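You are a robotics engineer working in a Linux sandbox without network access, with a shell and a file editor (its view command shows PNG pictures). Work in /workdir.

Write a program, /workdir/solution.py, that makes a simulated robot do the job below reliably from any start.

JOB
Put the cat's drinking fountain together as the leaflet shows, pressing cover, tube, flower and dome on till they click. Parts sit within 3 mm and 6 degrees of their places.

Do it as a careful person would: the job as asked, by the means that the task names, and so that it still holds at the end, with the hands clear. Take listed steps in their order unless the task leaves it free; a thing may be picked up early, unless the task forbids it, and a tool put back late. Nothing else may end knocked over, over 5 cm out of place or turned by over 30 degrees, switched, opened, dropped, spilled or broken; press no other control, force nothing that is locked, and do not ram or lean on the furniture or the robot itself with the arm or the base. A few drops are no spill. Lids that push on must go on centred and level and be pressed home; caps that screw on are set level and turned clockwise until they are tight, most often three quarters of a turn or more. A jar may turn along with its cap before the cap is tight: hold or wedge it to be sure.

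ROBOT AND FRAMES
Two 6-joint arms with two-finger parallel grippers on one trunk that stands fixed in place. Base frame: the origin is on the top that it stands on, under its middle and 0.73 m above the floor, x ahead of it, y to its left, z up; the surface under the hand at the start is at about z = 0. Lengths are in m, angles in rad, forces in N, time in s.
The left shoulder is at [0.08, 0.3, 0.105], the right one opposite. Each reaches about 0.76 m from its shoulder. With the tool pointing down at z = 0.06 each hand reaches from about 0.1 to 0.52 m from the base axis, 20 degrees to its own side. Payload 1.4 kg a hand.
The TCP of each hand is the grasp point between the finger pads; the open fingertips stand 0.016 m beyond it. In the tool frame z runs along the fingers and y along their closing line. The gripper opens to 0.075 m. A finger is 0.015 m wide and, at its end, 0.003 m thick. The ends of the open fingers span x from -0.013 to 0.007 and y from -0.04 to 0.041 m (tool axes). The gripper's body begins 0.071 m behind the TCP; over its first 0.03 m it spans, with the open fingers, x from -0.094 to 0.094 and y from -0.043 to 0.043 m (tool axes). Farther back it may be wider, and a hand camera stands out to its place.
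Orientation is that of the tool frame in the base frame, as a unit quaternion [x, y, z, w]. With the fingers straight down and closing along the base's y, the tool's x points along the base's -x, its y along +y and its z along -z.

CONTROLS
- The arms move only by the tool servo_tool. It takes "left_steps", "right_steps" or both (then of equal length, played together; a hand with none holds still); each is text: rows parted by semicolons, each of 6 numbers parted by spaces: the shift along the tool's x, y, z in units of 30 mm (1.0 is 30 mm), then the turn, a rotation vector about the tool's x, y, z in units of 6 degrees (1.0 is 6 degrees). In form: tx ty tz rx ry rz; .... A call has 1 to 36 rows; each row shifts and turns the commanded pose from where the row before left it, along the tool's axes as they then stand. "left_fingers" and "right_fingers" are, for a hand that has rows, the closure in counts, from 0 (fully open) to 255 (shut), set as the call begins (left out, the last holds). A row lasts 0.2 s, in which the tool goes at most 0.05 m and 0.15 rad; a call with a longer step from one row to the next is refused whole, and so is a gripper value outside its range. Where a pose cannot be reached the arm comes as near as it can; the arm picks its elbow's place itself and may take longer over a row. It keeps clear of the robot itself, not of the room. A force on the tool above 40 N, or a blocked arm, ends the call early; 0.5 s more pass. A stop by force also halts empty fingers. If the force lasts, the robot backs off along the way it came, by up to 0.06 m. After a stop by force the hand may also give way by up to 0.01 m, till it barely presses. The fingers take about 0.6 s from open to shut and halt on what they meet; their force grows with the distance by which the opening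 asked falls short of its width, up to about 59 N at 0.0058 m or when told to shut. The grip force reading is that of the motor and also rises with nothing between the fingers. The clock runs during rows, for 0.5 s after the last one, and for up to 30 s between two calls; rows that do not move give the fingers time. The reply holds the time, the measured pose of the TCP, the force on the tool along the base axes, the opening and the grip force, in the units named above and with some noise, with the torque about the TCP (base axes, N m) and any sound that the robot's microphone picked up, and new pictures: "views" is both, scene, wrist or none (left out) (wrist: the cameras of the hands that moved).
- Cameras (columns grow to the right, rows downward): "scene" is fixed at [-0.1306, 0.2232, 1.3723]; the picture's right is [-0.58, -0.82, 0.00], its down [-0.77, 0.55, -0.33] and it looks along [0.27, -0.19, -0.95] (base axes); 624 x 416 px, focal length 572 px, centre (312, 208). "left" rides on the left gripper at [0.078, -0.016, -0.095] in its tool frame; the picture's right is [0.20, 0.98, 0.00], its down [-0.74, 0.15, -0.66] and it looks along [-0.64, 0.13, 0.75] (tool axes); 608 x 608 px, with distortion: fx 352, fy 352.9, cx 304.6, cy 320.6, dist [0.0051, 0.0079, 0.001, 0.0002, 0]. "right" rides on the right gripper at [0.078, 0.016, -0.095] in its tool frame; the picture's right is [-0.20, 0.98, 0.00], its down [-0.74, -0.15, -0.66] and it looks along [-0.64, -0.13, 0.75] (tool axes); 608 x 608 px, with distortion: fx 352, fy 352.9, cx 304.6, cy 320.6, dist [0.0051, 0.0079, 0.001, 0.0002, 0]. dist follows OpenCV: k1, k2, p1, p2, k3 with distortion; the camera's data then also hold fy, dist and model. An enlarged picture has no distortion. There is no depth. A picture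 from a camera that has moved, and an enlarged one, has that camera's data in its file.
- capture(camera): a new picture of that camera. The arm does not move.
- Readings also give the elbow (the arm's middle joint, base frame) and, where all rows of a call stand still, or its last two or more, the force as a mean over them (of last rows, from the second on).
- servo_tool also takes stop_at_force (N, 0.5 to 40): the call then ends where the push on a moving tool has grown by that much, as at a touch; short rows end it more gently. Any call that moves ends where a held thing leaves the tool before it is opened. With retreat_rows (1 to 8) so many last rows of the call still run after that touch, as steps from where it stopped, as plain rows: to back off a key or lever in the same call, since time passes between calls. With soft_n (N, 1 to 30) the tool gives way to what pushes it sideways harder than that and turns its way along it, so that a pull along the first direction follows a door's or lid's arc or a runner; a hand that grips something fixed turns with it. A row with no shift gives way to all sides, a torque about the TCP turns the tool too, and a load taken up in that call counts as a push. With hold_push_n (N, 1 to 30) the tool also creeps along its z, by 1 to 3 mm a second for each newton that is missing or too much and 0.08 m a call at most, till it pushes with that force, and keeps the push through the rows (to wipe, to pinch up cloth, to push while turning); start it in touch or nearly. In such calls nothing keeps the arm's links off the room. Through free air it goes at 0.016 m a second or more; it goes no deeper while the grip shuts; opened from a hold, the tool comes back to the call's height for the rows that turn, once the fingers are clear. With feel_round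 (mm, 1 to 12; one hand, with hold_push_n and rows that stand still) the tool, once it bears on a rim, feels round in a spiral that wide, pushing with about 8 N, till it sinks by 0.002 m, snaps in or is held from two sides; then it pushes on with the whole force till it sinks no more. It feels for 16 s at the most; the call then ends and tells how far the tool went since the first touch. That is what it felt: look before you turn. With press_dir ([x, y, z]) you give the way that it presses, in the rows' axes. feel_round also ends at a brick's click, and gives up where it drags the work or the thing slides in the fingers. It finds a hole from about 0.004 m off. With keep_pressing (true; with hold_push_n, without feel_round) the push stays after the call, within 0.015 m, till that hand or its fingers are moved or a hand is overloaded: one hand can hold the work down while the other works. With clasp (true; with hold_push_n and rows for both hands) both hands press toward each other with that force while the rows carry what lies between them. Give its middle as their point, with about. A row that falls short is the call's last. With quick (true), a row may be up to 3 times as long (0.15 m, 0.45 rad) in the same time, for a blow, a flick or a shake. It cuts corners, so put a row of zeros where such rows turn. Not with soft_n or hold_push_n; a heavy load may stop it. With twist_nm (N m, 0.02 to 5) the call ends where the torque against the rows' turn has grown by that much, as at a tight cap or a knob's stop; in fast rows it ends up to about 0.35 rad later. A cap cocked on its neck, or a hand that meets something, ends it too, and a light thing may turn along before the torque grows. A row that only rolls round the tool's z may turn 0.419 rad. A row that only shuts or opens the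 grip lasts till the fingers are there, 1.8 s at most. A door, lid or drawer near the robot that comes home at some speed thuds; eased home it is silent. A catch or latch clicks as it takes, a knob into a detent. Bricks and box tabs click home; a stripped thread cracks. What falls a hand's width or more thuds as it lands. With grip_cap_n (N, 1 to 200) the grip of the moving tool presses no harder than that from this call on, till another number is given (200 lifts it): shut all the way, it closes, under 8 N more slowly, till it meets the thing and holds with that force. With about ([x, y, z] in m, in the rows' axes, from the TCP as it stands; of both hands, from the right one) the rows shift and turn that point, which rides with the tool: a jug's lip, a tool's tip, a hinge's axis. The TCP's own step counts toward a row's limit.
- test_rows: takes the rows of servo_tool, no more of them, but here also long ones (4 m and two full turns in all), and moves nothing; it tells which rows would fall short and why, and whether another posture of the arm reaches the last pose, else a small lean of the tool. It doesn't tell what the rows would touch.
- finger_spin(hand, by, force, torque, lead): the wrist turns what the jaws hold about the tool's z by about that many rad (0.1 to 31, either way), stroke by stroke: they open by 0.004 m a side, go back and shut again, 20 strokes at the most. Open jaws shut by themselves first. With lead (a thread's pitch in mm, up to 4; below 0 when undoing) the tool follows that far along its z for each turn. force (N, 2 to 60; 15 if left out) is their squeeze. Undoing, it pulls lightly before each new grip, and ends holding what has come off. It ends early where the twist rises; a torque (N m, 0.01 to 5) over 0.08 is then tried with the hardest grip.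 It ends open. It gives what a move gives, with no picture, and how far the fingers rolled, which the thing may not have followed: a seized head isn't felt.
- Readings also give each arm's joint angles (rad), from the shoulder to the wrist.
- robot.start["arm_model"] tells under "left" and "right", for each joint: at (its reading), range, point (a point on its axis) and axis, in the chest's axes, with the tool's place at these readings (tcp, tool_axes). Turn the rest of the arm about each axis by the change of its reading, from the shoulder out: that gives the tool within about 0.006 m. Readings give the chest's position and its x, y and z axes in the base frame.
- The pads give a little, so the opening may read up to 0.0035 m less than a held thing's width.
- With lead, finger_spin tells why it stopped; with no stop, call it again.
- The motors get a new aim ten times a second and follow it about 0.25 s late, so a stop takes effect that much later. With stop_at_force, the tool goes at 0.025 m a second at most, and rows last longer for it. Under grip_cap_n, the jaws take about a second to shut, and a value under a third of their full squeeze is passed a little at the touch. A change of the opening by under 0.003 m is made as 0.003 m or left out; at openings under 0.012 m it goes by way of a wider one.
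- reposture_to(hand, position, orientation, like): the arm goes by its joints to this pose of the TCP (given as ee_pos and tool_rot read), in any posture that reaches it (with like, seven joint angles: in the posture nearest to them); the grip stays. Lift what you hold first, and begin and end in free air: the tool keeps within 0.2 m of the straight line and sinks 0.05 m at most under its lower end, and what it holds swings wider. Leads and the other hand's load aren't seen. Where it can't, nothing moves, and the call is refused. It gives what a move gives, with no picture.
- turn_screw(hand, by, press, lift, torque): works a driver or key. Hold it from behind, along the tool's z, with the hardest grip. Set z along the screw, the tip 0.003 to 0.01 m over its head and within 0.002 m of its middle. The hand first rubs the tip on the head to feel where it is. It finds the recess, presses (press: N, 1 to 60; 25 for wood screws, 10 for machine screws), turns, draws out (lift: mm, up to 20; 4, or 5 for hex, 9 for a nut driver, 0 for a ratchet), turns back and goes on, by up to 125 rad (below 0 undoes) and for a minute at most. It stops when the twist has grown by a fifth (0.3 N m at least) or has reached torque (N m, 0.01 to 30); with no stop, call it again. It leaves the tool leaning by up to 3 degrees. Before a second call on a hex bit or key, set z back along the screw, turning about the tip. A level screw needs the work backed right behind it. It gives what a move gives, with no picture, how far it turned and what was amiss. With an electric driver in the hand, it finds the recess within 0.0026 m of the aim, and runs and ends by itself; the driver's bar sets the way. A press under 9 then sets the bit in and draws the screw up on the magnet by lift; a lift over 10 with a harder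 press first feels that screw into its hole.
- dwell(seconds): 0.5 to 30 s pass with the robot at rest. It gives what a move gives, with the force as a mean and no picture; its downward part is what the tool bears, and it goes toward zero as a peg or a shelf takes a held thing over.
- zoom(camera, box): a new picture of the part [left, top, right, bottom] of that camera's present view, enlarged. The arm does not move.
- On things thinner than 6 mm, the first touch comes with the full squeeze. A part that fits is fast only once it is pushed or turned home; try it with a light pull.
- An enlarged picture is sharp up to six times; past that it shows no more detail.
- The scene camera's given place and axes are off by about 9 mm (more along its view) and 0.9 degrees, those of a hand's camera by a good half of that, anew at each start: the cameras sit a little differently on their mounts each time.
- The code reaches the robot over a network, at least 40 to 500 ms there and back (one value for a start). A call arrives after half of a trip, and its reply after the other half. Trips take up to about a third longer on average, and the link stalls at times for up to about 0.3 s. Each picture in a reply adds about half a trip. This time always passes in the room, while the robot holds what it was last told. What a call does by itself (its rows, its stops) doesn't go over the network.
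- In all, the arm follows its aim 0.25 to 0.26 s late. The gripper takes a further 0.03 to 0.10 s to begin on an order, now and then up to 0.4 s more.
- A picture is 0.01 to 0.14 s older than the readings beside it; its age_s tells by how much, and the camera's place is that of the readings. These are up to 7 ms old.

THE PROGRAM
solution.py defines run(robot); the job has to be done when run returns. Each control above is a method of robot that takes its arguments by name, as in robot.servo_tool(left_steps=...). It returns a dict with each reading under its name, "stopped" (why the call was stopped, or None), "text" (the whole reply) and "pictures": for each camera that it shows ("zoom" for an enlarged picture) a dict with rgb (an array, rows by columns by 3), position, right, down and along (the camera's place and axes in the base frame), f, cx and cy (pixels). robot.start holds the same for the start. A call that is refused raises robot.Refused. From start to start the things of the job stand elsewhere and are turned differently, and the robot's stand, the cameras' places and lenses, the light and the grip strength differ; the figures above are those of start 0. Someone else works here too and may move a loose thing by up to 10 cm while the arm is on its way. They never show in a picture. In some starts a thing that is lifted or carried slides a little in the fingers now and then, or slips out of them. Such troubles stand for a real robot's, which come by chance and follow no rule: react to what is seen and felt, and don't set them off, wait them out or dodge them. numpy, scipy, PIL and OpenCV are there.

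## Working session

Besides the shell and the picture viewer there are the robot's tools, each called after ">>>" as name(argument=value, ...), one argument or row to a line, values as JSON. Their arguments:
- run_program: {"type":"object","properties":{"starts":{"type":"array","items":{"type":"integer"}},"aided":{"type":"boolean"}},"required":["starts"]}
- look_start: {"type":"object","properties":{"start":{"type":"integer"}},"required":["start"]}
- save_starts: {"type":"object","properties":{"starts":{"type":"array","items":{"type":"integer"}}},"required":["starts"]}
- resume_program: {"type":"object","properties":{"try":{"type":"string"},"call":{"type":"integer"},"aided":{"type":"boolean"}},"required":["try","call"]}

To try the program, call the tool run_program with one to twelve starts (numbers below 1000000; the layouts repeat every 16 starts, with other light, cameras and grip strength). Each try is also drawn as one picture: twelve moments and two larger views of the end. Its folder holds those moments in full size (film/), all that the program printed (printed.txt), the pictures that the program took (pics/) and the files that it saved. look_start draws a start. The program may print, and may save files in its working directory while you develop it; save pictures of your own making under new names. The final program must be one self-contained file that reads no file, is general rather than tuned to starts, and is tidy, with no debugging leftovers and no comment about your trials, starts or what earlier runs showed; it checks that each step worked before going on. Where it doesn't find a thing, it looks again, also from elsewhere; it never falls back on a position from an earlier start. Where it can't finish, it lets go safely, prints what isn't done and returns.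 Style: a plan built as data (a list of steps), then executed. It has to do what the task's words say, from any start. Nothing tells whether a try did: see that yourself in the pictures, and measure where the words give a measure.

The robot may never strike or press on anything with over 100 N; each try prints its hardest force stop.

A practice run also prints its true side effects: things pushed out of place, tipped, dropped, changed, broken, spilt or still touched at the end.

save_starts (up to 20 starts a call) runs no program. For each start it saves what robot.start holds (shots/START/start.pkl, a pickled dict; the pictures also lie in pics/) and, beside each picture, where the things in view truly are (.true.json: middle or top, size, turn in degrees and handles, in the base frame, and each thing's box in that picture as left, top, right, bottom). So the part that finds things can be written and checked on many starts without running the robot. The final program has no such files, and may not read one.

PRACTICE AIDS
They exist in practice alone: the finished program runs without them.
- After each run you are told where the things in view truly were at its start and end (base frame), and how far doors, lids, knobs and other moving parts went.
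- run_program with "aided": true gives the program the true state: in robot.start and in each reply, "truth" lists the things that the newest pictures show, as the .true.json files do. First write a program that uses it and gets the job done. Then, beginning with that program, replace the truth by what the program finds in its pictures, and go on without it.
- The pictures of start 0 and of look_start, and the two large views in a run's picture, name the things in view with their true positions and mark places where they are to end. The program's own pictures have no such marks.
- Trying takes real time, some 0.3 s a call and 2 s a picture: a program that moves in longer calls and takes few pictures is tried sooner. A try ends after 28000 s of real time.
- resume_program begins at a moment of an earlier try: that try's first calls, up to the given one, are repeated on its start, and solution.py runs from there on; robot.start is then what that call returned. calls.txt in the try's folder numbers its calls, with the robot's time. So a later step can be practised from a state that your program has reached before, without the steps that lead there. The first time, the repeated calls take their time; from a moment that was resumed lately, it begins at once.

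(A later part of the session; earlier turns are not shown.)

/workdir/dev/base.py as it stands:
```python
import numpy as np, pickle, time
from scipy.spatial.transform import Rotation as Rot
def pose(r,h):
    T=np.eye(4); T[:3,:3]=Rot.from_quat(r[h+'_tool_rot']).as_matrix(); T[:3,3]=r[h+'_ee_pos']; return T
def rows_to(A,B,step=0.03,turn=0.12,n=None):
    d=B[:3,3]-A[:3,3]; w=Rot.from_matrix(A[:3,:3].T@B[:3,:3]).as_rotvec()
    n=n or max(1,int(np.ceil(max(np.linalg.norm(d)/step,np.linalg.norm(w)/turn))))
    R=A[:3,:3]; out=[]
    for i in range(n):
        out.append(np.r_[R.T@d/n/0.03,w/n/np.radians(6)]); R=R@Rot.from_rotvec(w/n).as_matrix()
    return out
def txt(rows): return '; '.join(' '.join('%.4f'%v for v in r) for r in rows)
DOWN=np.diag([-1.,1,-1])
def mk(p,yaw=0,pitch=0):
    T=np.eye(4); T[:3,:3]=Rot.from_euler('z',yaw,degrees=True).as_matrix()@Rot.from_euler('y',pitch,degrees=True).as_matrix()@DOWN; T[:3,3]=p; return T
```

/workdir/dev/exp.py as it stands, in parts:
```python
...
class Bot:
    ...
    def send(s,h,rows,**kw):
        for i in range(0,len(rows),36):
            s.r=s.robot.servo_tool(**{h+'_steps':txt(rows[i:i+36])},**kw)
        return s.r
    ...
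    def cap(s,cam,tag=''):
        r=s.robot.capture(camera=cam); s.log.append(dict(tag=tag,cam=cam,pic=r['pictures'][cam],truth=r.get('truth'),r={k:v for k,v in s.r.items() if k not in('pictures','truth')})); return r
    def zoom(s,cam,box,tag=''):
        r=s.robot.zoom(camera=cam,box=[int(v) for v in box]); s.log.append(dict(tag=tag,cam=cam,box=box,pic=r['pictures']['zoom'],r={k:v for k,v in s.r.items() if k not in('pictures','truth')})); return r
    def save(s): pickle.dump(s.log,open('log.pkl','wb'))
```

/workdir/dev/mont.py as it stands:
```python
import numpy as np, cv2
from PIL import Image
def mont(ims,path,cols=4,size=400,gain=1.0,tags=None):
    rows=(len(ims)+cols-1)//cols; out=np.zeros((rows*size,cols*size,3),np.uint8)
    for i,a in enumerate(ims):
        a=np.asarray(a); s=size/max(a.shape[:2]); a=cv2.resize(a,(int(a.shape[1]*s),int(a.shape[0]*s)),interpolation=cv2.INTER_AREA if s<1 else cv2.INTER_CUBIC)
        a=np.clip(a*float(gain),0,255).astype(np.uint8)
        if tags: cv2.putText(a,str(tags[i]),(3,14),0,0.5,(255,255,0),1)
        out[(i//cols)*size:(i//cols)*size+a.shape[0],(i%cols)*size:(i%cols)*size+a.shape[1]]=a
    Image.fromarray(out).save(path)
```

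View /workdir/pics/a.png

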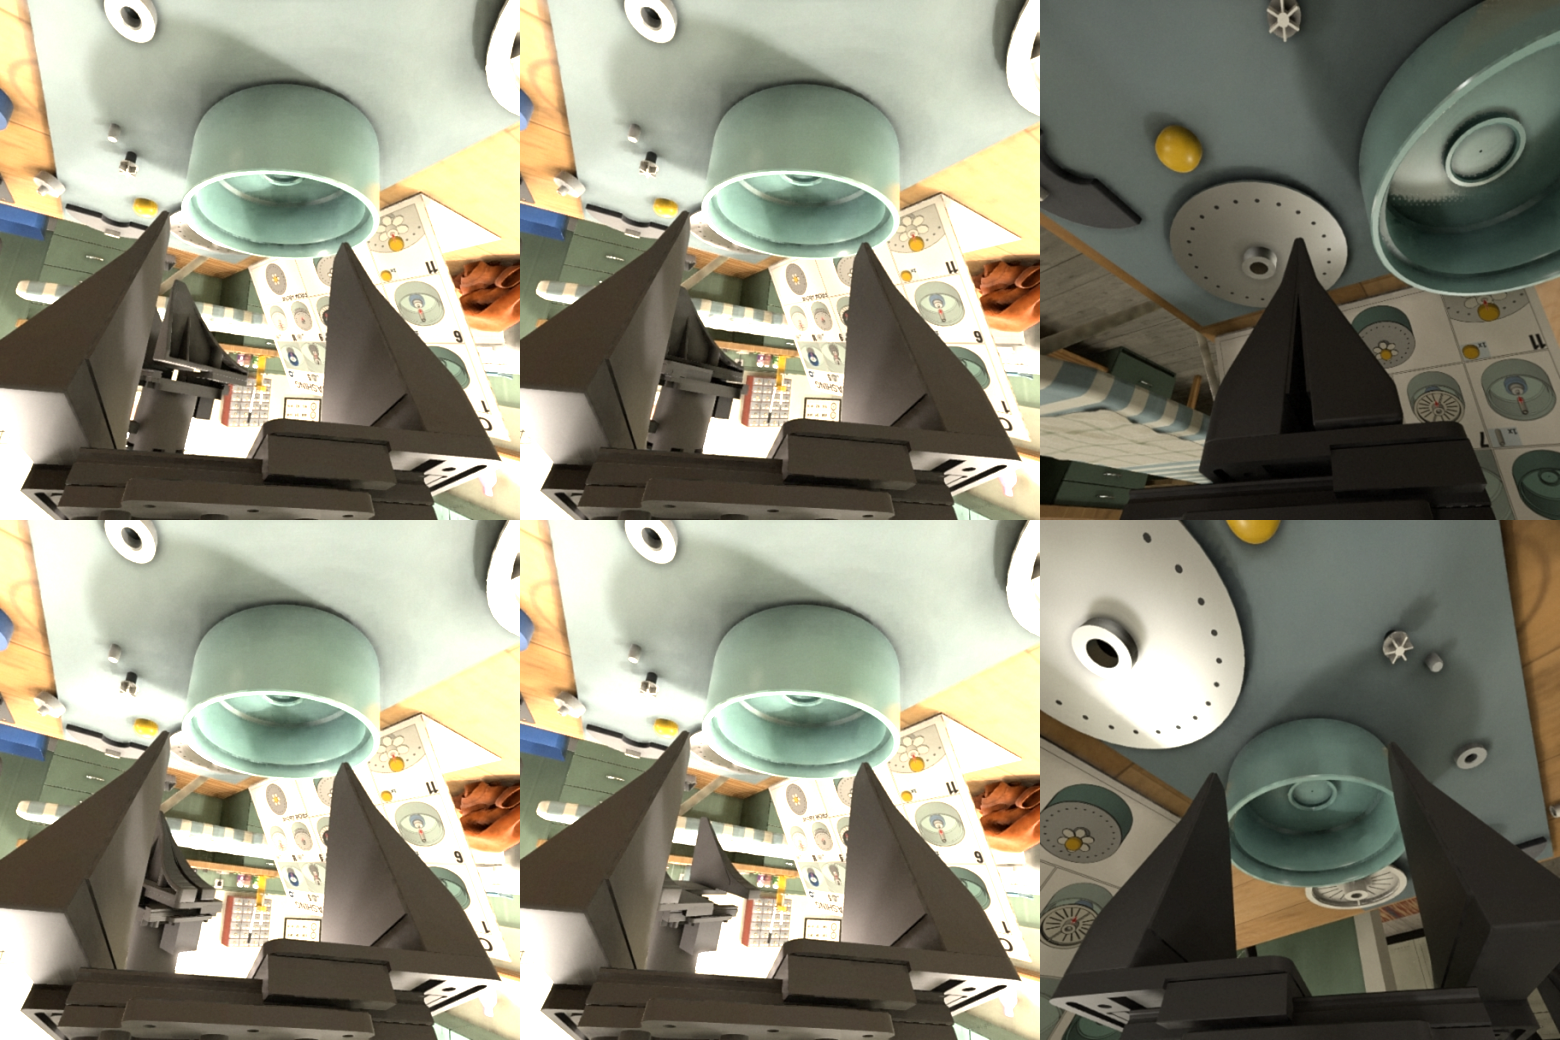

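```bash
cd /workdir
mkdir -p src; cat > src/00_head.py <<'EOF'
"""Puts the cat's drinking fountain together, part by part, as its leaflet shows.

The parts are found and measured in the hand cameras' pictures by fitting edge models
to them. Each part is picked up, measured again in the fingers, lined up over its seat,
set or pressed down and then checked. Lengths are in metres unless marked as mm.
"""
from dataclasses import dataclass

import cv2
import numpy as np
from scipy.spatial import cKDTree
from scipy.spatial.transform import Rotation

MM = 0.001
DEG = np.pi / 180
X, Y, Z = np.eye(3)


# ---------------------------------------------------------------- poses

def turn(vector):
    return cv2.Rodrigues(np.asarray(vector, float))[0]


def turn_vector(rotation):
    return Rotation.from_matrix(rotation).as_rotvec()


def frame(position=(0, 0, 0), rotation=np.eye(3)):
    pose = np.eye(4)
    pose[:3, :3], pose[:3, 3] = rotation, position
    return pose


def inverse(pose):
    return frame(-pose[:3, :3].T @ pose[:3, 3], pose[:3, :3].T)


def carry(pose, points):
    return np.asarray(points) @ pose[:3, :3].T + pose[:3, 3]


def unit(vector):
    return vector / (np.linalg.norm(vector, axis=-1, keepdims=True) + 1e-12)


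def angle(a, b):
    return np.arctan2(np.linalg.norm(np.cross(a, b)), np.dot(a, b))


def swing(a, b):
    """The shortest rotation that takes direction a to direction b."""
    return turn(unit(np.cross(a, b)) * angle(a, b))


def nudged(pose, step):
    """The pose shifted by step[:3] and turned in place by step[3:], in the outer axes."""
    return frame(pose[:3, 3] + step[:3], turn(step[3:]) @ pose[:3, :3])


def shifted(pose, shift):
    return frame(pose[:3, 3] + shift, pose[:3, :3])


def between(a, b):
    """The step that nudges pose a to pose b."""
    return np.r_[b[:3, 3] - a[:3, 3], turn_vector(b[:3, :3] @ a[:3, :3].T)]


def blend(a, b, share):
    return nudged(a, between(a, b) * share)


def polar(radius, angles):
    return np.stack([radius * np.cos(angles), radius * np.sin(angles)], -1)

EOF
cat > src/10_shape.py <<'EOF'

# ---------------------------------------------------------------- shapes of things

class Raster:
    """A filled polygon (mm), a little shrunk, for quick inside tests."""
    CELL = 0.2

    def __init__(self, polygon):
        self.low = polygon.min(0) - 1
        size = ((polygon.max(0) + 1 - self.low) / self.CELL).astype(int) + 1
        cells = np.zeros(size[::-1], np.uint8)
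        cv2.fillPoly(cells, [np.round((polygon - self.low) / self.CELL).astype(np.int32)], 1)
        self.cells = cv2.erode(cells, np.ones((5, 5), np.uint8)).astype(bool)

    def holds(self, a, b):
        column = np.clip((a - self.low[0]) / self.CELL + 0.5, 0, self.cells.shape[1] - 1)
        row = np.clip((b - self.low[1]) / self.CELL + 0.5, 0, self.cells.shape[0] - 1)
        return self.cells[row.astype(int), column.astype(int)]


class Shape:
    """A rigid thing, given in mm, with its origin under its middle and z up.

    profile: closed outline (radius, z) of the turned body; faint: the indices of its corners
    that show no edge; slabs: upright prisms (polygon, bottom, top); marks: further lines;
    fold: how often the shape repeats in a full turn (0: it is round).
    """

    def __init__(self, profile=(), faint=(), slabs=(), marks=(), fold=0):
        self.fold = fold
        self.profile = np.array(profile, float).reshape(-1, 2)
        self.rings = [p for i, p in enumerate(self.profile) if p[0] > 0 and i not in faint]
        self.body = None
        if len(self.profile):
            self.body = Raster(np.where(self.profile == 0, [-1, 0], self.profile))
        self.slabs = [(Raster(np.array(p, float)), low, top) for p, low, top in slabs]
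        self.lines = [np.array(mark, float) for mark in marks]
        for polygon, low, top in slabs:
            loop = np.vstack([polygon, polygon[:1]])
            self.lines += [np.c_[loop, np.full(len(loop), z)] for z in (low, top)]
            sides = unit(np.diff(loop, axis=0))
            sharp = np.sum(sides * np.roll(sides, 1, 0), 1) < 0.5
            self.lines += [np.array([[*p, low], [*p, top]]) for p in loop[:-1][sharp]]
        around = np.linspace(0, 2 * np.pi, 24, endpoint=False)
        corners = [np.c_[polar(r, around), np.full(24, z)] for r, z in self.profile] + self.lines
        self.corners = np.vstack(corners) * MM
        self.radius = np.linalg.norm(self.corners[:, :2], axis=1).max()
        self.height = self.corners[:, 2].max()
        self.spacing = max(0.7, self.radius / MM / 22)
        self.fixed_edges = self._fixed_edges()

    def _along(self, line):
        lengths = np.linalg.norm(np.diff(line, axis=0), axis=1)
        ends = np.r_[0, np.cumsum(lengths)]
        count = max(2, int(ends[-1] / self.spacing))
        at = (np.arange(count) + 0.5) / count * ends[-1]
        piece = np.searchsorted(ends, at) - 1
        tangents = unit(np.diff(line, axis=0))[piece]
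        return np.c_[line[piece] + tangents * (at - ends[piece])[:, None], tangents]

    def _fixed_edges(self):
        edges = [self._along(line) for line in self.lines]
        for r, z in self.rings:
            count = max(24, int(2 * np.pi * r / self.spacing))
            a = np.linspace(0, 2 * np.pi, count, endpoint=False)
            edges.append(np.c_[polar(r, a), np.full(count, z), polar(1, a + np.pi / 2), 0 * a])
        return np.vstack(edges)

    def edges(self, eye):
        """Points and tangents of all edges and of the outlines as seen from eye."""
        eye = eye / MM
        edges = [self.fixed_edges]
        for (r0, z0), (r1, z1) in zip(self.profile, np.roll(self.profile, -1, 0)):
            if z1 - z0 < 1.4 or r0 == 0:
                continue
            cosine = (r0 + (r1 - r0) / (z1 - z0) * (eye[2] - z0)) / (np.hypot(*eye[:2]) + 1e-9)
            if abs(cosine) < 1:
                for a in np.arctan2(eye[1], eye[0]) + np.arccos(cosine) * np.array([-1, 1]):
                    edges.append(self._along(np.array([[*polar(r0, a), z0], [*polar(r1, a), z1]])))
        edges = np.vstack(edges)
        return edges[:, :3] * MM, edges[:, 3:]

    def holds(self, points):
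        x, y, z = np.moveaxis(points / MM, -1, 0)
        inside = self.body.holds(np.hypot(x, y), z) if self.body else np.zeros(x.shape, bool)
        for raster, low, top in self.slabs:
            level = (z > low + 0.2) & (z < top - 0.2)
            inside[level] |= raster.holds(x[level], y[level])
        return inside

    def hides(self, points, eye):
        """Which of the points lie behind this shape as seen from eye (all in its own frame)."""
        rays = eye - points
        with np.errstate(divide="ignore", invalid="ignore"):
            a = (self.corners.min(0) - points) / rays
            b = (self.corners.max(0) - points) / rays
        first = np.clip(np.nanmax(np.minimum(a, b), 1), 0, 1)
        last = np.clip(np.nanmin(np.maximum(a, b), 1), 0, 1)
        near = last > first
        shares = first[near, None] + (last - first)[near, None] * np.linspace(0, 1, 64)
        hidden = np.zeros(len(points), bool)
        hidden[near] = self.holds(points[near, None] + shares[..., None] * rays[near, None]).any(1)
        return hidden

EOF
cat > src/20_view.py <<'EOF'

# ---------------------------------------------------------------- pictures and model fitting

class View:
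    """One picture with its camera's pose, and the edges that it shows."""
    BINS = 8

    def __init__(self, picture, pose):
        self.pose = pose
        self.rgb = np.asarray(picture["rgb"], np.uint8)
        self.f = float(picture["f"])
        self.centre = np.array([picture["cx"], picture["cy"]]) - 0.5
        self.size = np.array(self.rgb.shape[1::-1])
        if "dist" in picture:
            lens, ideal = np.eye(3), np.diag([self.f, self.f, 1.0])
            lens[0, 0], lens[1, 1] = self.f, picture.get("fy", self.f)
            lens[:2, 2] = ideal[:2, 2] = self.centre
            maps = cv2.initUndistortRectifyMap(lens, np.asarray(picture["dist"], float), None,
                                               ideal, tuple(map(int, self.size)), cv2.CV_32FC1)
            self.rgb = cv2.remap(self.rgb, *maps, cv2.INTER_CUBIC, borderMode=cv2.BORDER_REPLICATE)
        self.blockers = []
        self._find_edges(0.8 if "dist" in picture else 1.2)
        self._gaps = None

    def _find_edges(self, blur):
        image = cv2.GaussianBlur(self.rgb.astype(np.float32), (0, 0), blur)
        grey = image.mean(2)
        layers = np.dstack([grey, 0.5 * (image[..., 0] - image[..., 2])])
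        gx, gy = (cv2.Scharr(layers, cv2.CV_32F, *d, scale=1 / 32) for d in ((1, 0), (0, 1)))
        xx, yy, xy = (gx * gx).sum(2), (gy * gy).sum(2), (gx * gy).sum(2)
        strength = np.sqrt(xx + yy)
        heading = 0.5 * np.arctan2(2 * xy, xx - yy)
        relative = strength / np.sqrt(cv2.GaussianBlur(grey, (0, 0), 3) + 10)
        level = 100 * relative / (np.percentile(relative[grey < 250], 30) + 0.002)
        level = np.minimum(level, 30000)
        found = cv2.Canny((level * np.cos(heading)).astype(np.int16),
                          (level * np.sin(heading)).astype(np.int16), 330, 600, L2gradient=True)
        found[:3], found[-3:], found[:, :3], found[:, -3:] = 0, 0, 0, 0
        rows, columns = np.nonzero(found)
        self.headings = heading[rows, columns]
        normals = polar(1, self.headings)
        pixels = np.c_[columns, rows].astype(np.float32)
        low, middle, high = (sample(strength, pixels + k * normals) for k in (-1, 0, 1))
        peak = np.clip(0.5 * (high - low) / np.maximum(2 * middle - low - high, 1e-6), -0.7, 0.7)
        self.edge_points = pixels + peak[:, None] * normals
        self.edge_tree = cKDTree(np.c_[self.edge_points, polar(3, 2 * self.headings)])

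    @property
    def gaps(self):
        """For each direction, every pixel's distance to the next edge that runs that way."""
        if self._gaps is None:
            self._gaps = np.empty((self.BINS, *self.size[::-1]), np.float32)
            for k in range(self.BINS):
                alike = np.cos(2 * (self.headings - k * np.pi / self.BINS)) > np.cos(48 * DEG)
                empty = np.ones(self.size[::-1], np.uint8)
                columns, rows = np.round(self.edge_points[alike]).astype(int).T
                empty[rows, columns] = 0
                self._gaps[k] = cv2.distanceTransform(empty, cv2.DIST_L2, 3)
        return self._gaps

    @property
    def eye(self):
        return self.pose[:3, 3]

    def project(self, points):
        local = (points - self.eye) @ self.pose[:3, :3]
        return self.centre + self.f * local[..., :2] / np.maximum(local[..., 2:], 0.01)

    def rays(self, pixels):
        flat = (np.asarray(pixels) - self.centre) / self.f
        return np.concatenate([flat, np.ones_like(flat[..., :1])], -1) @ self.pose[:3, :3].T

    def on_level(self, pixels, z):
        rays = self.rays(pixels)
        return self.eye + rays * ((z - self.eye[2]) / np.minimum(rays[..., 2:], -1e-3))

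    def contains(self, pixels, margin=4):
        return np.all((pixels > margin) & (pixels < self.size - 1 - margin), -1)

    def hidden(self, points, others=()):
        hidden = ~self.contains(self.project(points))
        for shape, pose in [*others, *self.blockers]:
            back = inverse(pose)
            hidden[~hidden] = shape.hides(carry(back, points[~hidden]), carry(back, self.eye))
        return hidden

    def visible_edges(self, shape, pose, others=()):
        """The edge points and tangents of a shape, in its own frame, that are in plain view."""
        points, tangents = shape.edges(carry(inverse(pose), self.eye))
        seen = ~self.hidden(carry(pose, points), [(shape, pose), *others])
        return points[seen], tangents[seen]

    def edge_normals(self, points, tangents):
        along = self.project(points + tangents * 1e-4) - self.project(points)
        return unit(along[..., ::-1] * [-1, 1])

    def match(self, points, tangents):
        """For edge points in the room: the offset (px) to the nearest like edge in the picture,
        the distance to it, and how the offset changes as the point moves."""
        pixels, normals = self.project(points), self.edge_normals(points, tangents)
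        headings = np.arctan2(normals[:, 1], normals[:, 0])
        _, nearest = self.edge_tree.query(np.c_[pixels, polar(3, 2 * headings)])
        apart = self.edge_points[nearest] - pixels
        offsets = np.sum(apart * normals, 1)
        aside = np.abs(apart[:, 0] * normals[:, 1] - apart[:, 1] * normals[:, 0])
        distance = np.hypot(offsets, np.maximum(aside - 1.5, 0))
        distance[np.cos(2 * (self.headings[nearest] - headings)) < 0.6] += 50
        depth = (points - self.eye) @ self.pose[:3, 2]
        slope = np.c_[self.f * normals, -np.sum((pixels - self.centre) * normals, 1)]
        return offsets, distance, slope / depth[:, None] @ self.pose[:3, :3].T


def sample(image, pixels):
    """Interpolated values of an image at the given (column, row) places."""
    count = len(pixels)
    padded = np.resize(np.asarray(pixels, np.float32), (count // 1000 + 1, 1000, 2))
    values = cv2.remap(image, padded, None, cv2.INTER_LINEAR, borderMode=cv2.BORDER_REPLICATE)
    return values.reshape(-1, *image.shape[2:])[:count]

EOF
cat > build.sh <<'EOF'
#!/bin/bash
# build.sh [extra files...] : concatenates src into dev/lib.py and solution.py
cd /workdir; cat src/*.py > dev/lib.py; cat src/*.py "$@" > solution.py
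EOF
chmod +x build.sh; cat src/*.py > dev/lib.py
cd dev; python3 - <<'EOF'
from lib import *
from mont import *
import pickle,time
L=pickle.load(open('../runs/006_start5/log.pkl','rb'))
ims=[]
for i in (12,13,15,41,45,47):
    t=time.time(); v=View(L[i]['pic'],np.eye(4)); t1=time.time(); v.gaps; print(t1-t,time.time()-t1,len(v.edge_points),v.size,v.f)
    a=np.clip(v.rgb*1.5,0,255).astype(np.uint8); c,r=np.round(v.edge_points).astype(int).T; a[r,c]=[255,0,0]; ims.append(a)
mont(ims,'../pics/a.png',cols=3,size=608)
EOF
```

```text
0.07533979415893555 0.01991128921508789 17899 [608 608] 352.0
0.04061293601989746 0.016672372817993164 8009 [608 608] 1244.6
0.0363466739654541 0.016534090042114258 10749 [608 608] 1237.4
0.03463006019592285 0.01654338836669922 7630 [608 608] 1398.7
0.0336759090423584 0.01690053939819336 5542 [608 608] 1398.7
0.03915095329284668 0.016722917556762695 18114 [608 608] 408.2
```

View /workdir/pics/a.png

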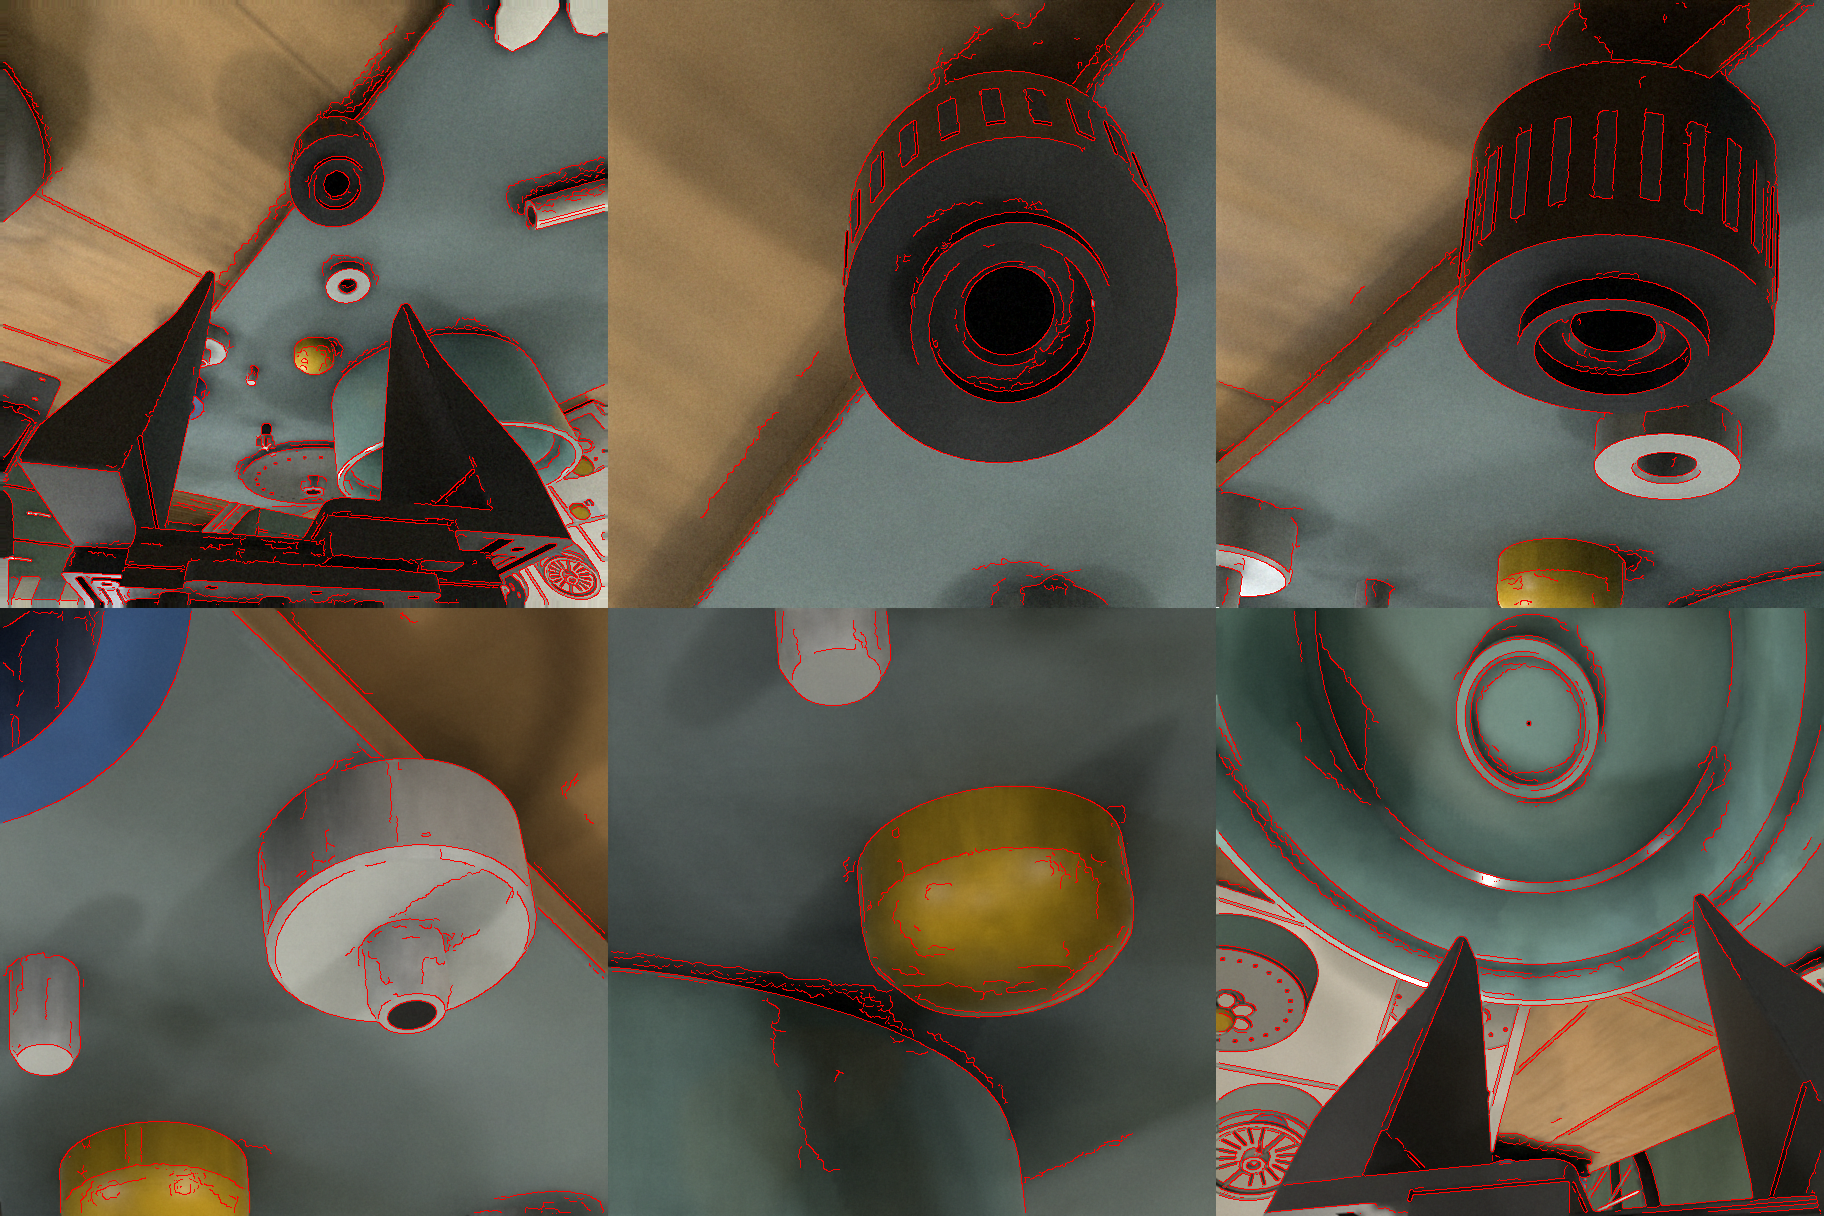

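```bash
cd /workdir; python3 - <<'EOF'
s=open('src/20_view.py').read()
old=s[s.index("        low, middle, high = (sample"):s.index("        self.edge_tree")]
new='''        before, low, middle, high, after = (sample(strength, pixels + k * normals)
                                            for k in (-2.7 * blur, -1, 0, 1, 2.7 * blur))
        peak = np.clip(0.5 * (high - low) / np.maximum(2 * middle - low - high, 1e-6), -0.7, 0.7)
        crisp = np.minimum(before, after) < 0.42 * middle
        self.edge_points = (pixels + peak[:, None] * normals)[crisp]
        self.headings = self.headings[crisp]
'''
s=s.replace(old,new)
open('src/20_view.py','w').write(s)
EOF
cat > src/25_fit.py <<'EOF'

@dataclass
class Fit:
    pose: np.ndarray
    support: float          # the share of the expected edges that the pictures show
    count: int              # how many edge points were expected in view
    doubt: np.ndarray       # covariance of the pose


def doubt_of(shift, tilt, spin=0.0, axes=np.eye(3)):
    """The covariance of a pose from its spreads along and about the given axes."""
    spreads = np.r_[np.broadcast_to(shift, 3), np.broadcast_to(tilt, 2), spin] + 1e-6
    both = np.kron(np.eye(2), axes)
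    return both @ np.diag(spreads ** 2) @ both.T


def edge_terms(view, points, tangents, pose):
    """Offsets and distances of model edges from the picture's, and their slopes by the pose."""
    placed = carry(pose, points)
    offsets, distance, slope = view.match(placed, tangents @ pose[:3, :3].T)
    return offsets, distance, np.c_[slope, np.cross(placed - pose[:3, 3], slope)]


def refine(views, shape, pose, prior, doubt, others=(), reach=5.0):
    """Pulls the model's edges onto the nearest edges of the pictures."""
    belief = np.linalg.inv(doubt)
    knowledge = belief
    for k, width in enumerate(np.r_[np.geomspace(reach, 1.5, 7), 1.5, 1.5]):
        if k % 4 == 0:
            edges = [view.visible_edges(shape, pose, others) for view in views]
            if sum(len(points) for points, _ in edges) < 12:
                return Fit(pose, 0.0, 0, doubt)
        terms = [edge_terms(view, *seen, pose) for view, seen in zip(views, edges) if len(seen[0])]
        offsets, distance, slope = map(np.concatenate, zip(*terms))
        weights = np.maximum(1 - (distance / width) ** 2, 0) ** 2
        weights *= min(1, 60 / (weights.sum() + 1)) / (0.3 * width) ** 2
        knowledge = belief + slope.T @ (slope * weights[:, None])
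        step = np.linalg.solve(knowledge, slope.T @ (weights * offsets) + belief @ between(pose, prior))
        pose = nudged(pose, step)
    support = np.mean(np.exp(-0.5 * distance ** 2))
    return Fit(pose, float(support), len(distance), np.linalg.inv(knowledge))


def search(view, shape, prior, doubt, others=(), keep=4, draws=1200):
    """Likely poses within the doubt round the prior, found by a swarm of trial poses."""
    random = np.random.default_rng(0)
    points, tangents = view.visible_edges(shape, prior, others)
    if len(points) < 12:
        return []
    chosen = random.permutation(len(points))[:130]
    points, tangents = points[chosen], tangents[chosen]
    slope = edge_terms(view, points, tangents, prior)[2]
    sensitivity, belief = slope.T @ slope / len(points), np.linalg.inv(doubt)
    normals = view.edge_normals(carry(prior, points), tangents @ prior[:3, :3].T)
    bins = np.round(np.arctan2(normals[:, 1], normals[:, 0]) / np.pi * View.BINS).astype(int)
    arms = points @ prior[:3, :3].T
    steps = random.standard_normal((draws, 6)) @ np.linalg.cholesky(doubt).T
    widest = np.clip(np.sqrt(np.trace(sensitivity @ doubt)) / 3, 2.5, 14)
    for width in np.geomspace(widest, 1.8, 5):
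        turns = Rotation.from_rotvec(steps[:, 3:]).as_matrix()
        pixels = view.project(arms @ turns.transpose(0, 2, 1) + (prior[:3, 3] + steps[:, :3])[:, None])
        columns, rows = np.moveaxis(np.clip(pixels + 0.5, 0, view.size - 1).astype(int), -1, 0)
        scores = np.mean(np.exp(-0.5 * (view.gaps[bins % View.BINS, rows, columns] / width) ** 2), 1)
        scores -= 0.004 * np.sum(steps @ belief * steps, 1)
        best = steps[np.argsort(-scores)[:draws // 12]]
        jitter = np.linalg.cholesky(np.linalg.inv(sensitivity / (0.4 * width) ** 2 + 4 * belief))
        steps = np.repeat(best, 12, 0)
        steps = np.vstack([best, steps + random.standard_normal(steps.shape) @ jitter.T])
    found = []
    for step in best:
        if all((step - other) @ sensitivity @ (step - other) > 2.5 ** 2 for other in found):
            found.append(step)
    return [nudged(prior, step) for step in found[:keep]]


def locate(views, shape, prior, doubt, others=(), keep=4):
    """The best fit of a shape within the doubt round the prior; the first view leads."""
    starts = search(views[0], shape, prior, doubt, others, keep) or [prior]
    fits = [refine(views, shape, start, prior, doubt, others) for start in starts]
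    belief = np.linalg.inv(doubt)

    def merit(fit):
        step = between(prior, fit.pose)
        return fit.support - 0.004 * step @ belief @ step
    return max(fits, key=merit)

EOF
cat > dev/geo.py <<'EOF'
from lib import *
from mont import *
import pickle,time
def bar(x0,x1,w,a=0):
    p=np.array([[x0,-w/2],[x1,-w/2],[x1,w/2],[x0,w/2]]); c,s=np.cos(a),np.sin(a); return p@np.array([[c,s],[-s,c]])
P={}
P['cordless pump']=(dict(R=21,h=24.5,rc=12.7,ri=10.2,H=29,hf=24.5,r1=7,r2=5.5,h2=23),lambda p:Shape([(0,0),(p['R'],0),(p['R'],p['h']),(p['rc'],p['h']),(p['rc'],p['H']),(p['ri'],p['H']),(p['ri'],p['hf']),(p['r1'],p['hf']),(p['r2'],p['h2']),(p['r2'],10),(0,10)],faint=(9,)),['R'])
P['impeller']=(dict(rm=5,h1=14,h2=15.2,R=9,H=24.5,rh=3,w=1.2,Rv=9),lambda p:Shape([(0,0),(p['rm'],0),(p['rm'],p['h1']),(p['R'],p['h1']),(p['R'],p['h2']),(p['rh'],p['h2']),(p['rh'],p['H']),(0,p['H'])],faint=(5,),slabs=[(bar(p['rh'],p['Rv'],p['w'],k*np.pi/3),p['h2'],p['H']) for k in range(6)],fold=6),['R'])
P['foam ring']=(dict(R=29,r=21.5,H=19),lambda p:Shape([(p['r'],0),(p['R'],0),(p['R'],p['H']),(p['r'],p['H'])]),['R'])
P['impeller cover']=(dict(R=16.5,h1=14,r2=15.5,h2=15,rn=4.8,h3=22.5,rt=4,H=24,rd=3),lambda p:Shape([(0,0),(p['R'],0),(p['R'],p['h1']),(p['r2'],p['h2']),(p['rn'],p['h2']),(p['rn'],p['h3']),(p['rt'],p['H']),(p['rd'],p['H']),(0,p['H'])],faint=(5,)),['R'])
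P['riser tube']=(dict(R=8,r=5,H=58),lambda p:Shape([(p['r'],0),(p['R'],0),(p['R'],p['H']),(p['r'],p['H'])]),['R'])
P['flower dome']=(dict(R=16,h1=10,r2=13,h2=14.5,r3=7,h3=17.3,H=18),lambda p:Shape([(0,0),(p['R'],0),(p['R'],p['h1']),(p['r2'],p['h2']),(p['r3'],p['h3']),(0,p['H'])],faint=(3,4)),['R'])
P['filter dish']=(dict(R=83.5,h1=9,h2=12,ri=72,hf=2.5,rh=16.5,H=25,r=8.5,ro=74,w=3,hd=11),lambda p:Shape([(p['r'],0),(p['ro'],0),(p['ro'],p['h1']),(p['R'],p['h1']),(p['R'],p['h2']),(p['ri'],p['h2']),(p['ri'],p['hf']),(p['rh'],p['hf']),(p['rh'],p['H']),(p['r'],p['H'])],slabs=[(bar(p['rh'],p['ri'],p['w'],a),p['hf'],p['hd']) for a in (np.pi/2,-np.pi/2)],fold=2),['R'])
P['drinking plate']=(dict(R=90,h1=7,h2=10,rh=14,H=24,r=8.5,hh=10),lambda p:Shape([(p['r'],p['h1']),(p['R'],p['h1']),(p['R'],p['h2']),(p['rh'],p['hh']),(p['rh'],p['H']),(p['r'],p['H'])]),['R'])
P['fountain basin']=(dict(R=90,H=76,ri=86,hl=62,rl=78,hf=4,ro=26,hr=8,rr=22.5,rb=88,rc=74,hc=7),lambda p:Shape([(0,0),(p['rb'],0),(p['R'],2),(p['R'],p['H']),(p['ri'],p['H']),(p['ri'],p['hl']),(p['rl'],p['hl']),(p['rl'],p['hc']),(p['rc'],p['hf']),(p['ro'],p['hf']),(p['ro'],p['hr']),(p['rr'],p['hr']),(p['rr'],p['hf']),(0,p['hf'])],faint=(2,)),['R'])
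P['holder']=(dict(R=13,H=10,r1=6.3,r=5.3,h=9),lambda p:Shape([(p['r'],0),(p['R'],0),(p['R'],p['H']),(p['r1'],p['H']),(p['r'],p['h'])]),['R'])
P['peg']=(dict(R=4.3,h=12.5,r=3.5,H=14),lambda p:Shape([(0,0),(p['R'],0),(p['R'],p['h']),(p['r'],p['H']),(0,p['H'])],faint=(2,)),['H'])
P['flower spout']=(dict(R=13,H=26,r=5,hp=14,r0=8),lambda p:Shape([(p['r'],0),(p['R'],0),(p['R'],p['H']),(p['r'],p['H'])]),['R'])
def campose(p): return frame(p['position'],Rotation.from_matrix(np.c_[p['right'],p['down'],p['along']]).as_matrix())
def draw(v,items,gain=1.5,scale=1):
    a=np.clip(v.rgb*gain,0,255).astype(np.uint8)
    if scale!=1: a=cv2.resize(a,None,fx=scale,fy=scale,interpolation=cv2.INTER_CUBIC)
    for k,(sh,T) in enumerate(items):
        pts,tan=v.visible_edges(sh,T,[it for j,it in enumerate(items) if j!=k])
        if not len(pts): continue
        o,d,_=edge_terms(v,pts,tan,T)
        for u,dd in zip(v.project(carry(T,pts)),d):
            cv2.circle(a,tuple((((u+0.5)*scale-0.5)*16).astype(int)),20,(0,255,0) if dd<1.2 else (255,0,0),-1,cv2.LINE_AA,4)
    return a
def truthpose(t):
    R=turn(Z*t['yaw']*DEG)
    if t['tilt']==90: R=R@turn(Y*np.pi/2)
    if t['tilt']==180: R=R@turn(X*np.pi)
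    return frame(np.array(t['centre'])-R[:,2]*t['size'][2]/2,R)
EOF
cat src/*.py > dev/lib.py; cd dev; cat > t2.py <<'EOF'
from geo import *
L=pickle.load(open('../runs/006_start5/log.pkl','rb'))
ims=[];out={}
for i in (3,5,7,13,15,17,19,23,25,27,29,31,33,39,41,43,45,47,49,37):
    l=L[i]; n=l['tag']; v=View(l['pic'],campose(l['pic']))
    tt=[t for t in L[i-1]['truth'] if t['name']==n]
    T=truthpose(tt[0]) if tt else frame([0.222,0.05 if n=='holder' else -0.08,0.009])
    sh=P[n][1](P[n][0]); t=time.time()
    f=locate([v],sh,T,doubt_of(0.008,3*DEG,(10 if sh.fold else 0)*DEG))
    print(i,n,round(f.support,2),f.count,np.round(between(T,f.pose)/[MM,MM,MM,DEG,DEG,DEG],1),round(time.time()-t,2))
    ims.append(draw(v,[(sh,f.pose)])); out[i]=f.pose
pickle.dump(out,open('poses6.pkl','wb'))
mont(ims,'../pics/a.png',cols=5,size=380)
EOF
python3 t2.py
```

```text
3 filter dish 0.52 502 [ 1.1 -0.8  0.9  0.3  4.1  2.9] 0.15
5 filter dish 0.52 514 [ 4.3 -1.1 -8.  -1.7  4.  -0.2] 0.13
7 flower spout 0.52 302 [  8.4   4.3 -11.2  -0.5  -1.    0. ] 0.08
13 cordless pump 0.45 573 [ 6.  11.1  3.8  0.9  0.2 -0. ] 0.11
15 cordless pump 0.55 536 [ 7.7  9.7 -5.8  2.4  4.  -0. ] 0.11
17 holder 0.74 329 [ 2.9  9.  13.5  2.7  2.6 -0. ] 0.08
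19 holder 0.72 311 [ 0.4 11.1 -0.8  1.9  4.2 -0. ] 0.07
23 drinking plate 0.6 178 [-1.5  5.9 -4.2  1.5 -1.  -0. ] 0.08
25 drinking plate 0.67 238 [ 1.3  7.5 -0.5  0.2 -1.3  0. ] 0.09
27 impeller 0.58 624 [-4.   8.1 -2.9  2.8 -2.4  1.2] 0.13
29 impeller 0.44 540 [-2.9  8.   0.8  0.8 -1.1  0.9] 0.14
31 foam ring 0.76 383 [-7.8  7.8 -2.5  1.9  0.5 -0. ] 0.09
33 foam ring 0.83 377 [-5.9 10.1  0.2  1.7 -0.2 -0. ] 0.09
39 impeller cover 0.6 456 [-9.7  6.1 -2.   1.7 -3.2 -0. ] 0.1
41 impeller cover 0.59 464 [-7.2  9.6  1.   2.1  0.3 -0. ] 0.1
43 flower dome 0.72 227 [-6.4  7.4 -3.2  3.4 -0.4 -0. ] 0.09
45 flower dome 0.59 220 [-5.7  8.5  2.1  1.9 -0.2 -0. ] 0.08
47 fountain basin 0.38 539 [-1.3  7.4 -2.9  2.1  0.5  0. ] 0.11
49 fountain basin 0.25 686 [ 3.9 14.4 -0.3  1.8 -1.1  0. ] 0.11
37 peg 0.69 93 [-11.4   6.3   7.9   0.3   0.9   0. ] 0.06
```

View /workdir/pics/a.png

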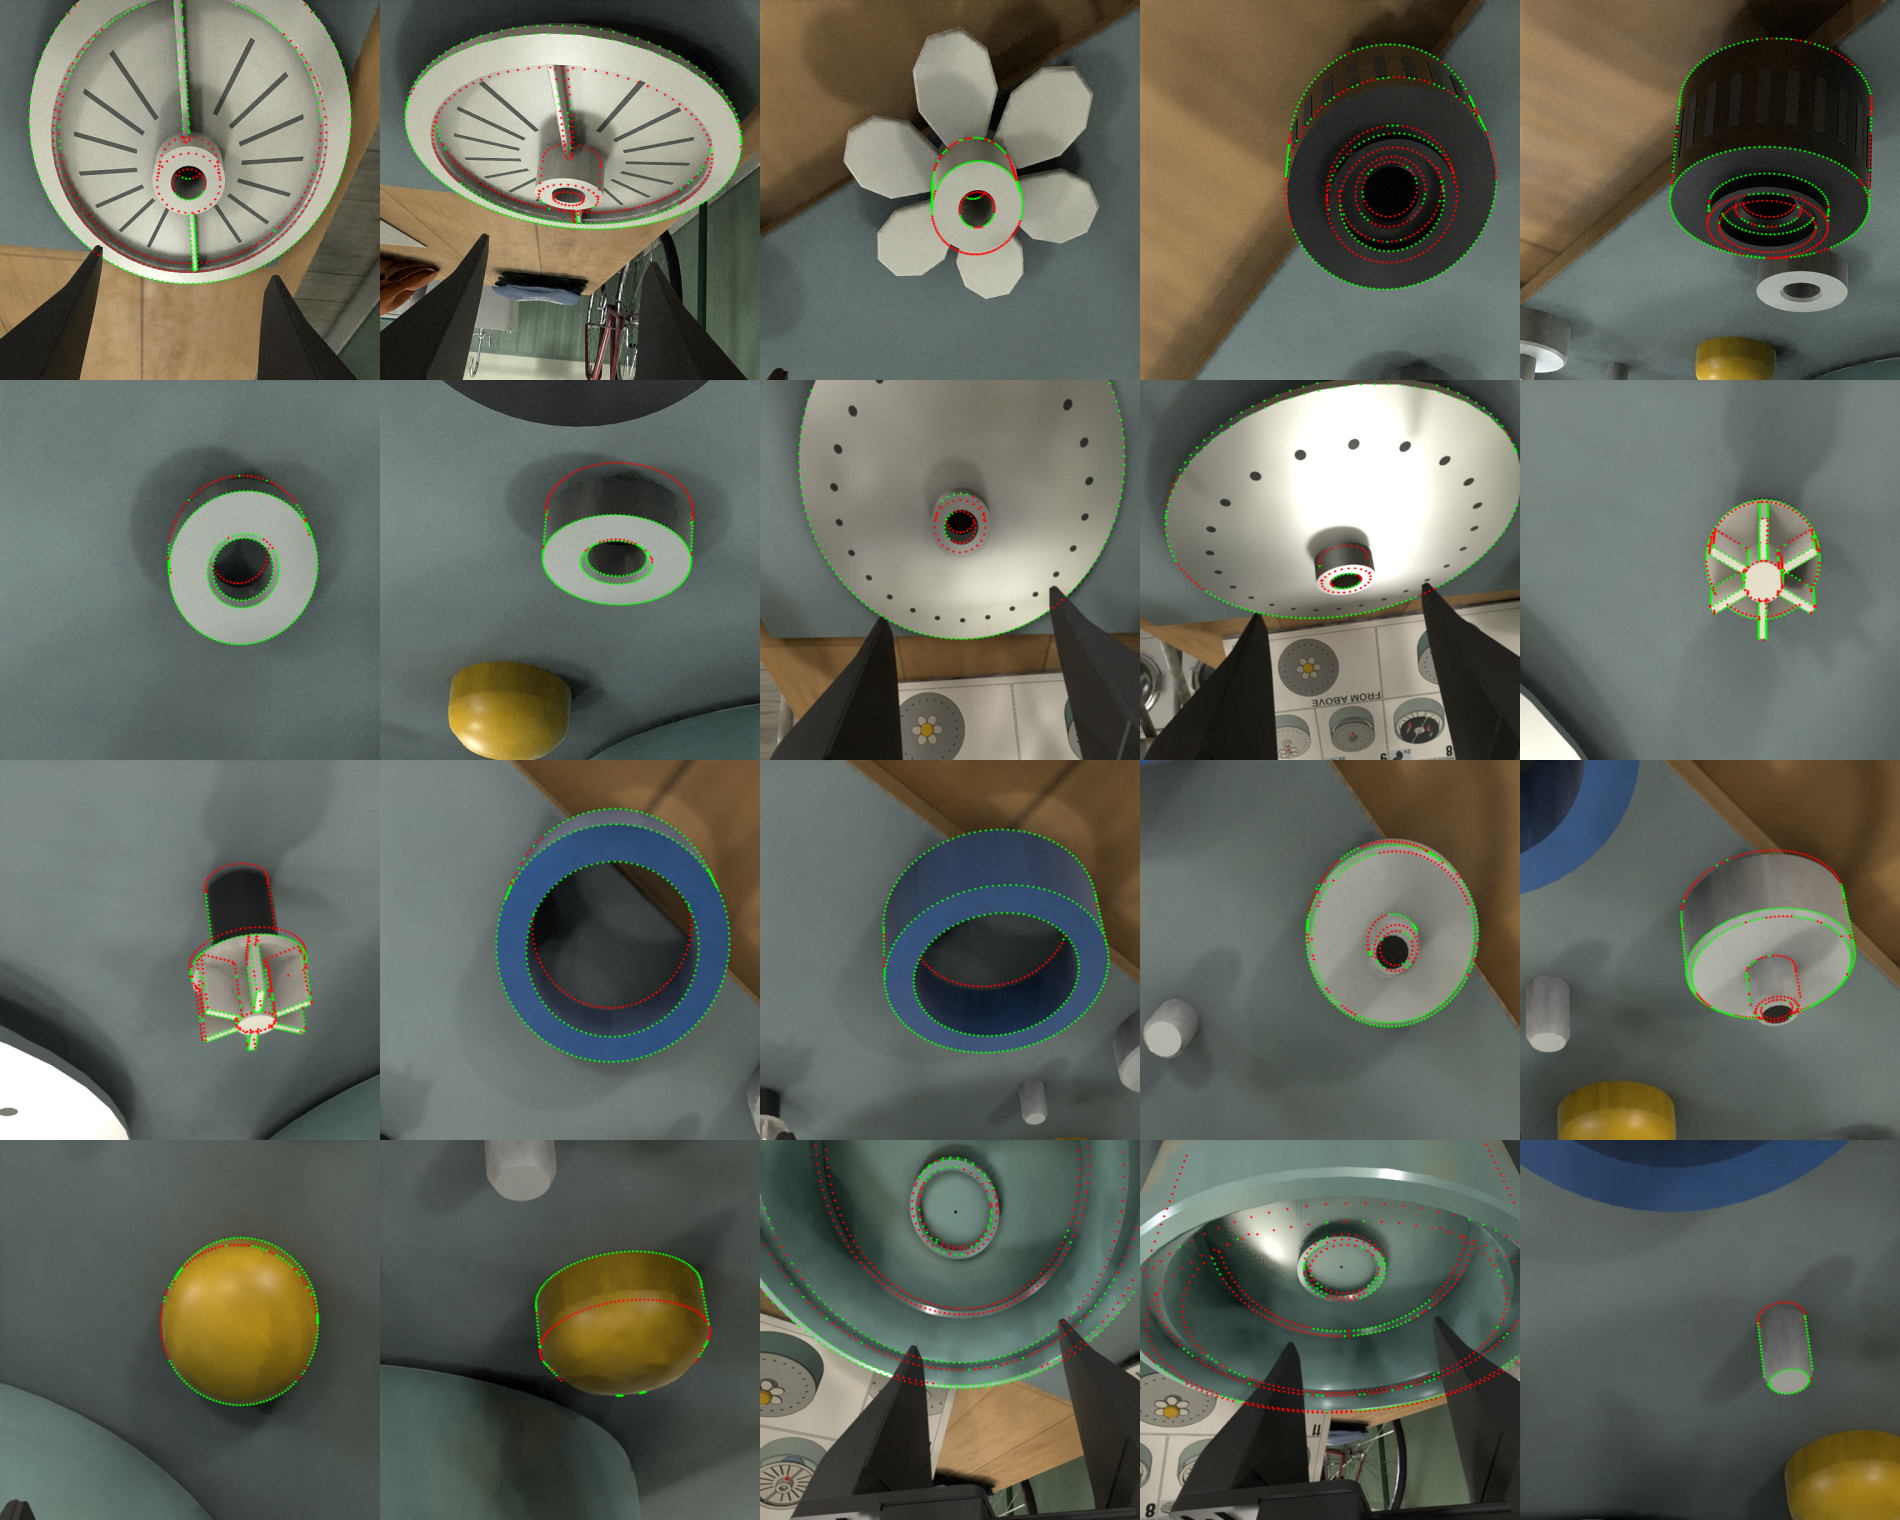

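```bash
cd /workdir
cat dev/base.py dev/kin.py dev/exp.py > solution.py; cat >> solution.py <<'EOF'
def run(robot):
    b=Bot(robot)
    def at(h,head,r,z,pitch,roll=0):
        s=1 if h=='left' else -1; a=np.radians(head*s)
        return mk([0.06+r*np.cos(a),0.3*s+r*np.sin(a),z],(head+roll)*s,-pitch)
    def go(h,G):
        b.go(h,G); t=[x for x in b.r['text'].split('\n') if 'reach' in x]
        if t or b.r['stopped']: print(h,t,b.r['stopped']); b.cmd[h]=pose(b.r,h)
    p=robot.start['pictures']['scene']
    def side(h):
        c=np.array(b.r[h+'_ee_pos'])+[0.0,0,0.07]; e=c-p['position']; u=p['cx']+p['f']*(e@p['right'])/(e@p['along']); v=p['cy']+p['f']*(e@p['down'])/(e@p['along']); w=0.12*p['f']/(e@p['along'])
        box=[max(0,u-w*1.4),max(0,v-w),min(624,u+w*1.4),min(416,v+w)]
        if box[2]-box[0]>30 and box[3]-box[1]>30: b.zoom('scene',box,'side '+h)
    for h in ('left','right'):
        if p['position'][2]<0.4: side(h)
        for k,a in enumerate(((-4,0.36,0.135,4),(-25,0.32,0.17,8),(-45,0.42,0.19,20),(-48,0.31,0.165,6),(-62,0.27,0.16,0),(-80,0.19,0.16,0),(-38,0.17,0.16,0),(8,0.17,0.16,0))):
            go(h,at(h,*a)); b.cap(h,'s%d'%k)
            if k==5:
                b.zoom(h,[170,220,440,490],'open')
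                for c in (128,255):
                    b.send(h,[np.zeros(6)]*3,**{h+'_fingers':c}); b.cap(h,'f%d'%c); b.zoom(h,[170,220,440,490],'z%d'%c)
                b.send(h,[np.zeros(6)]*3,**{h+'_fingers':0})
        go(h,at(h,0,0.3,0.16,5))
    b.save()
EOF
```

```text
(no output)
```

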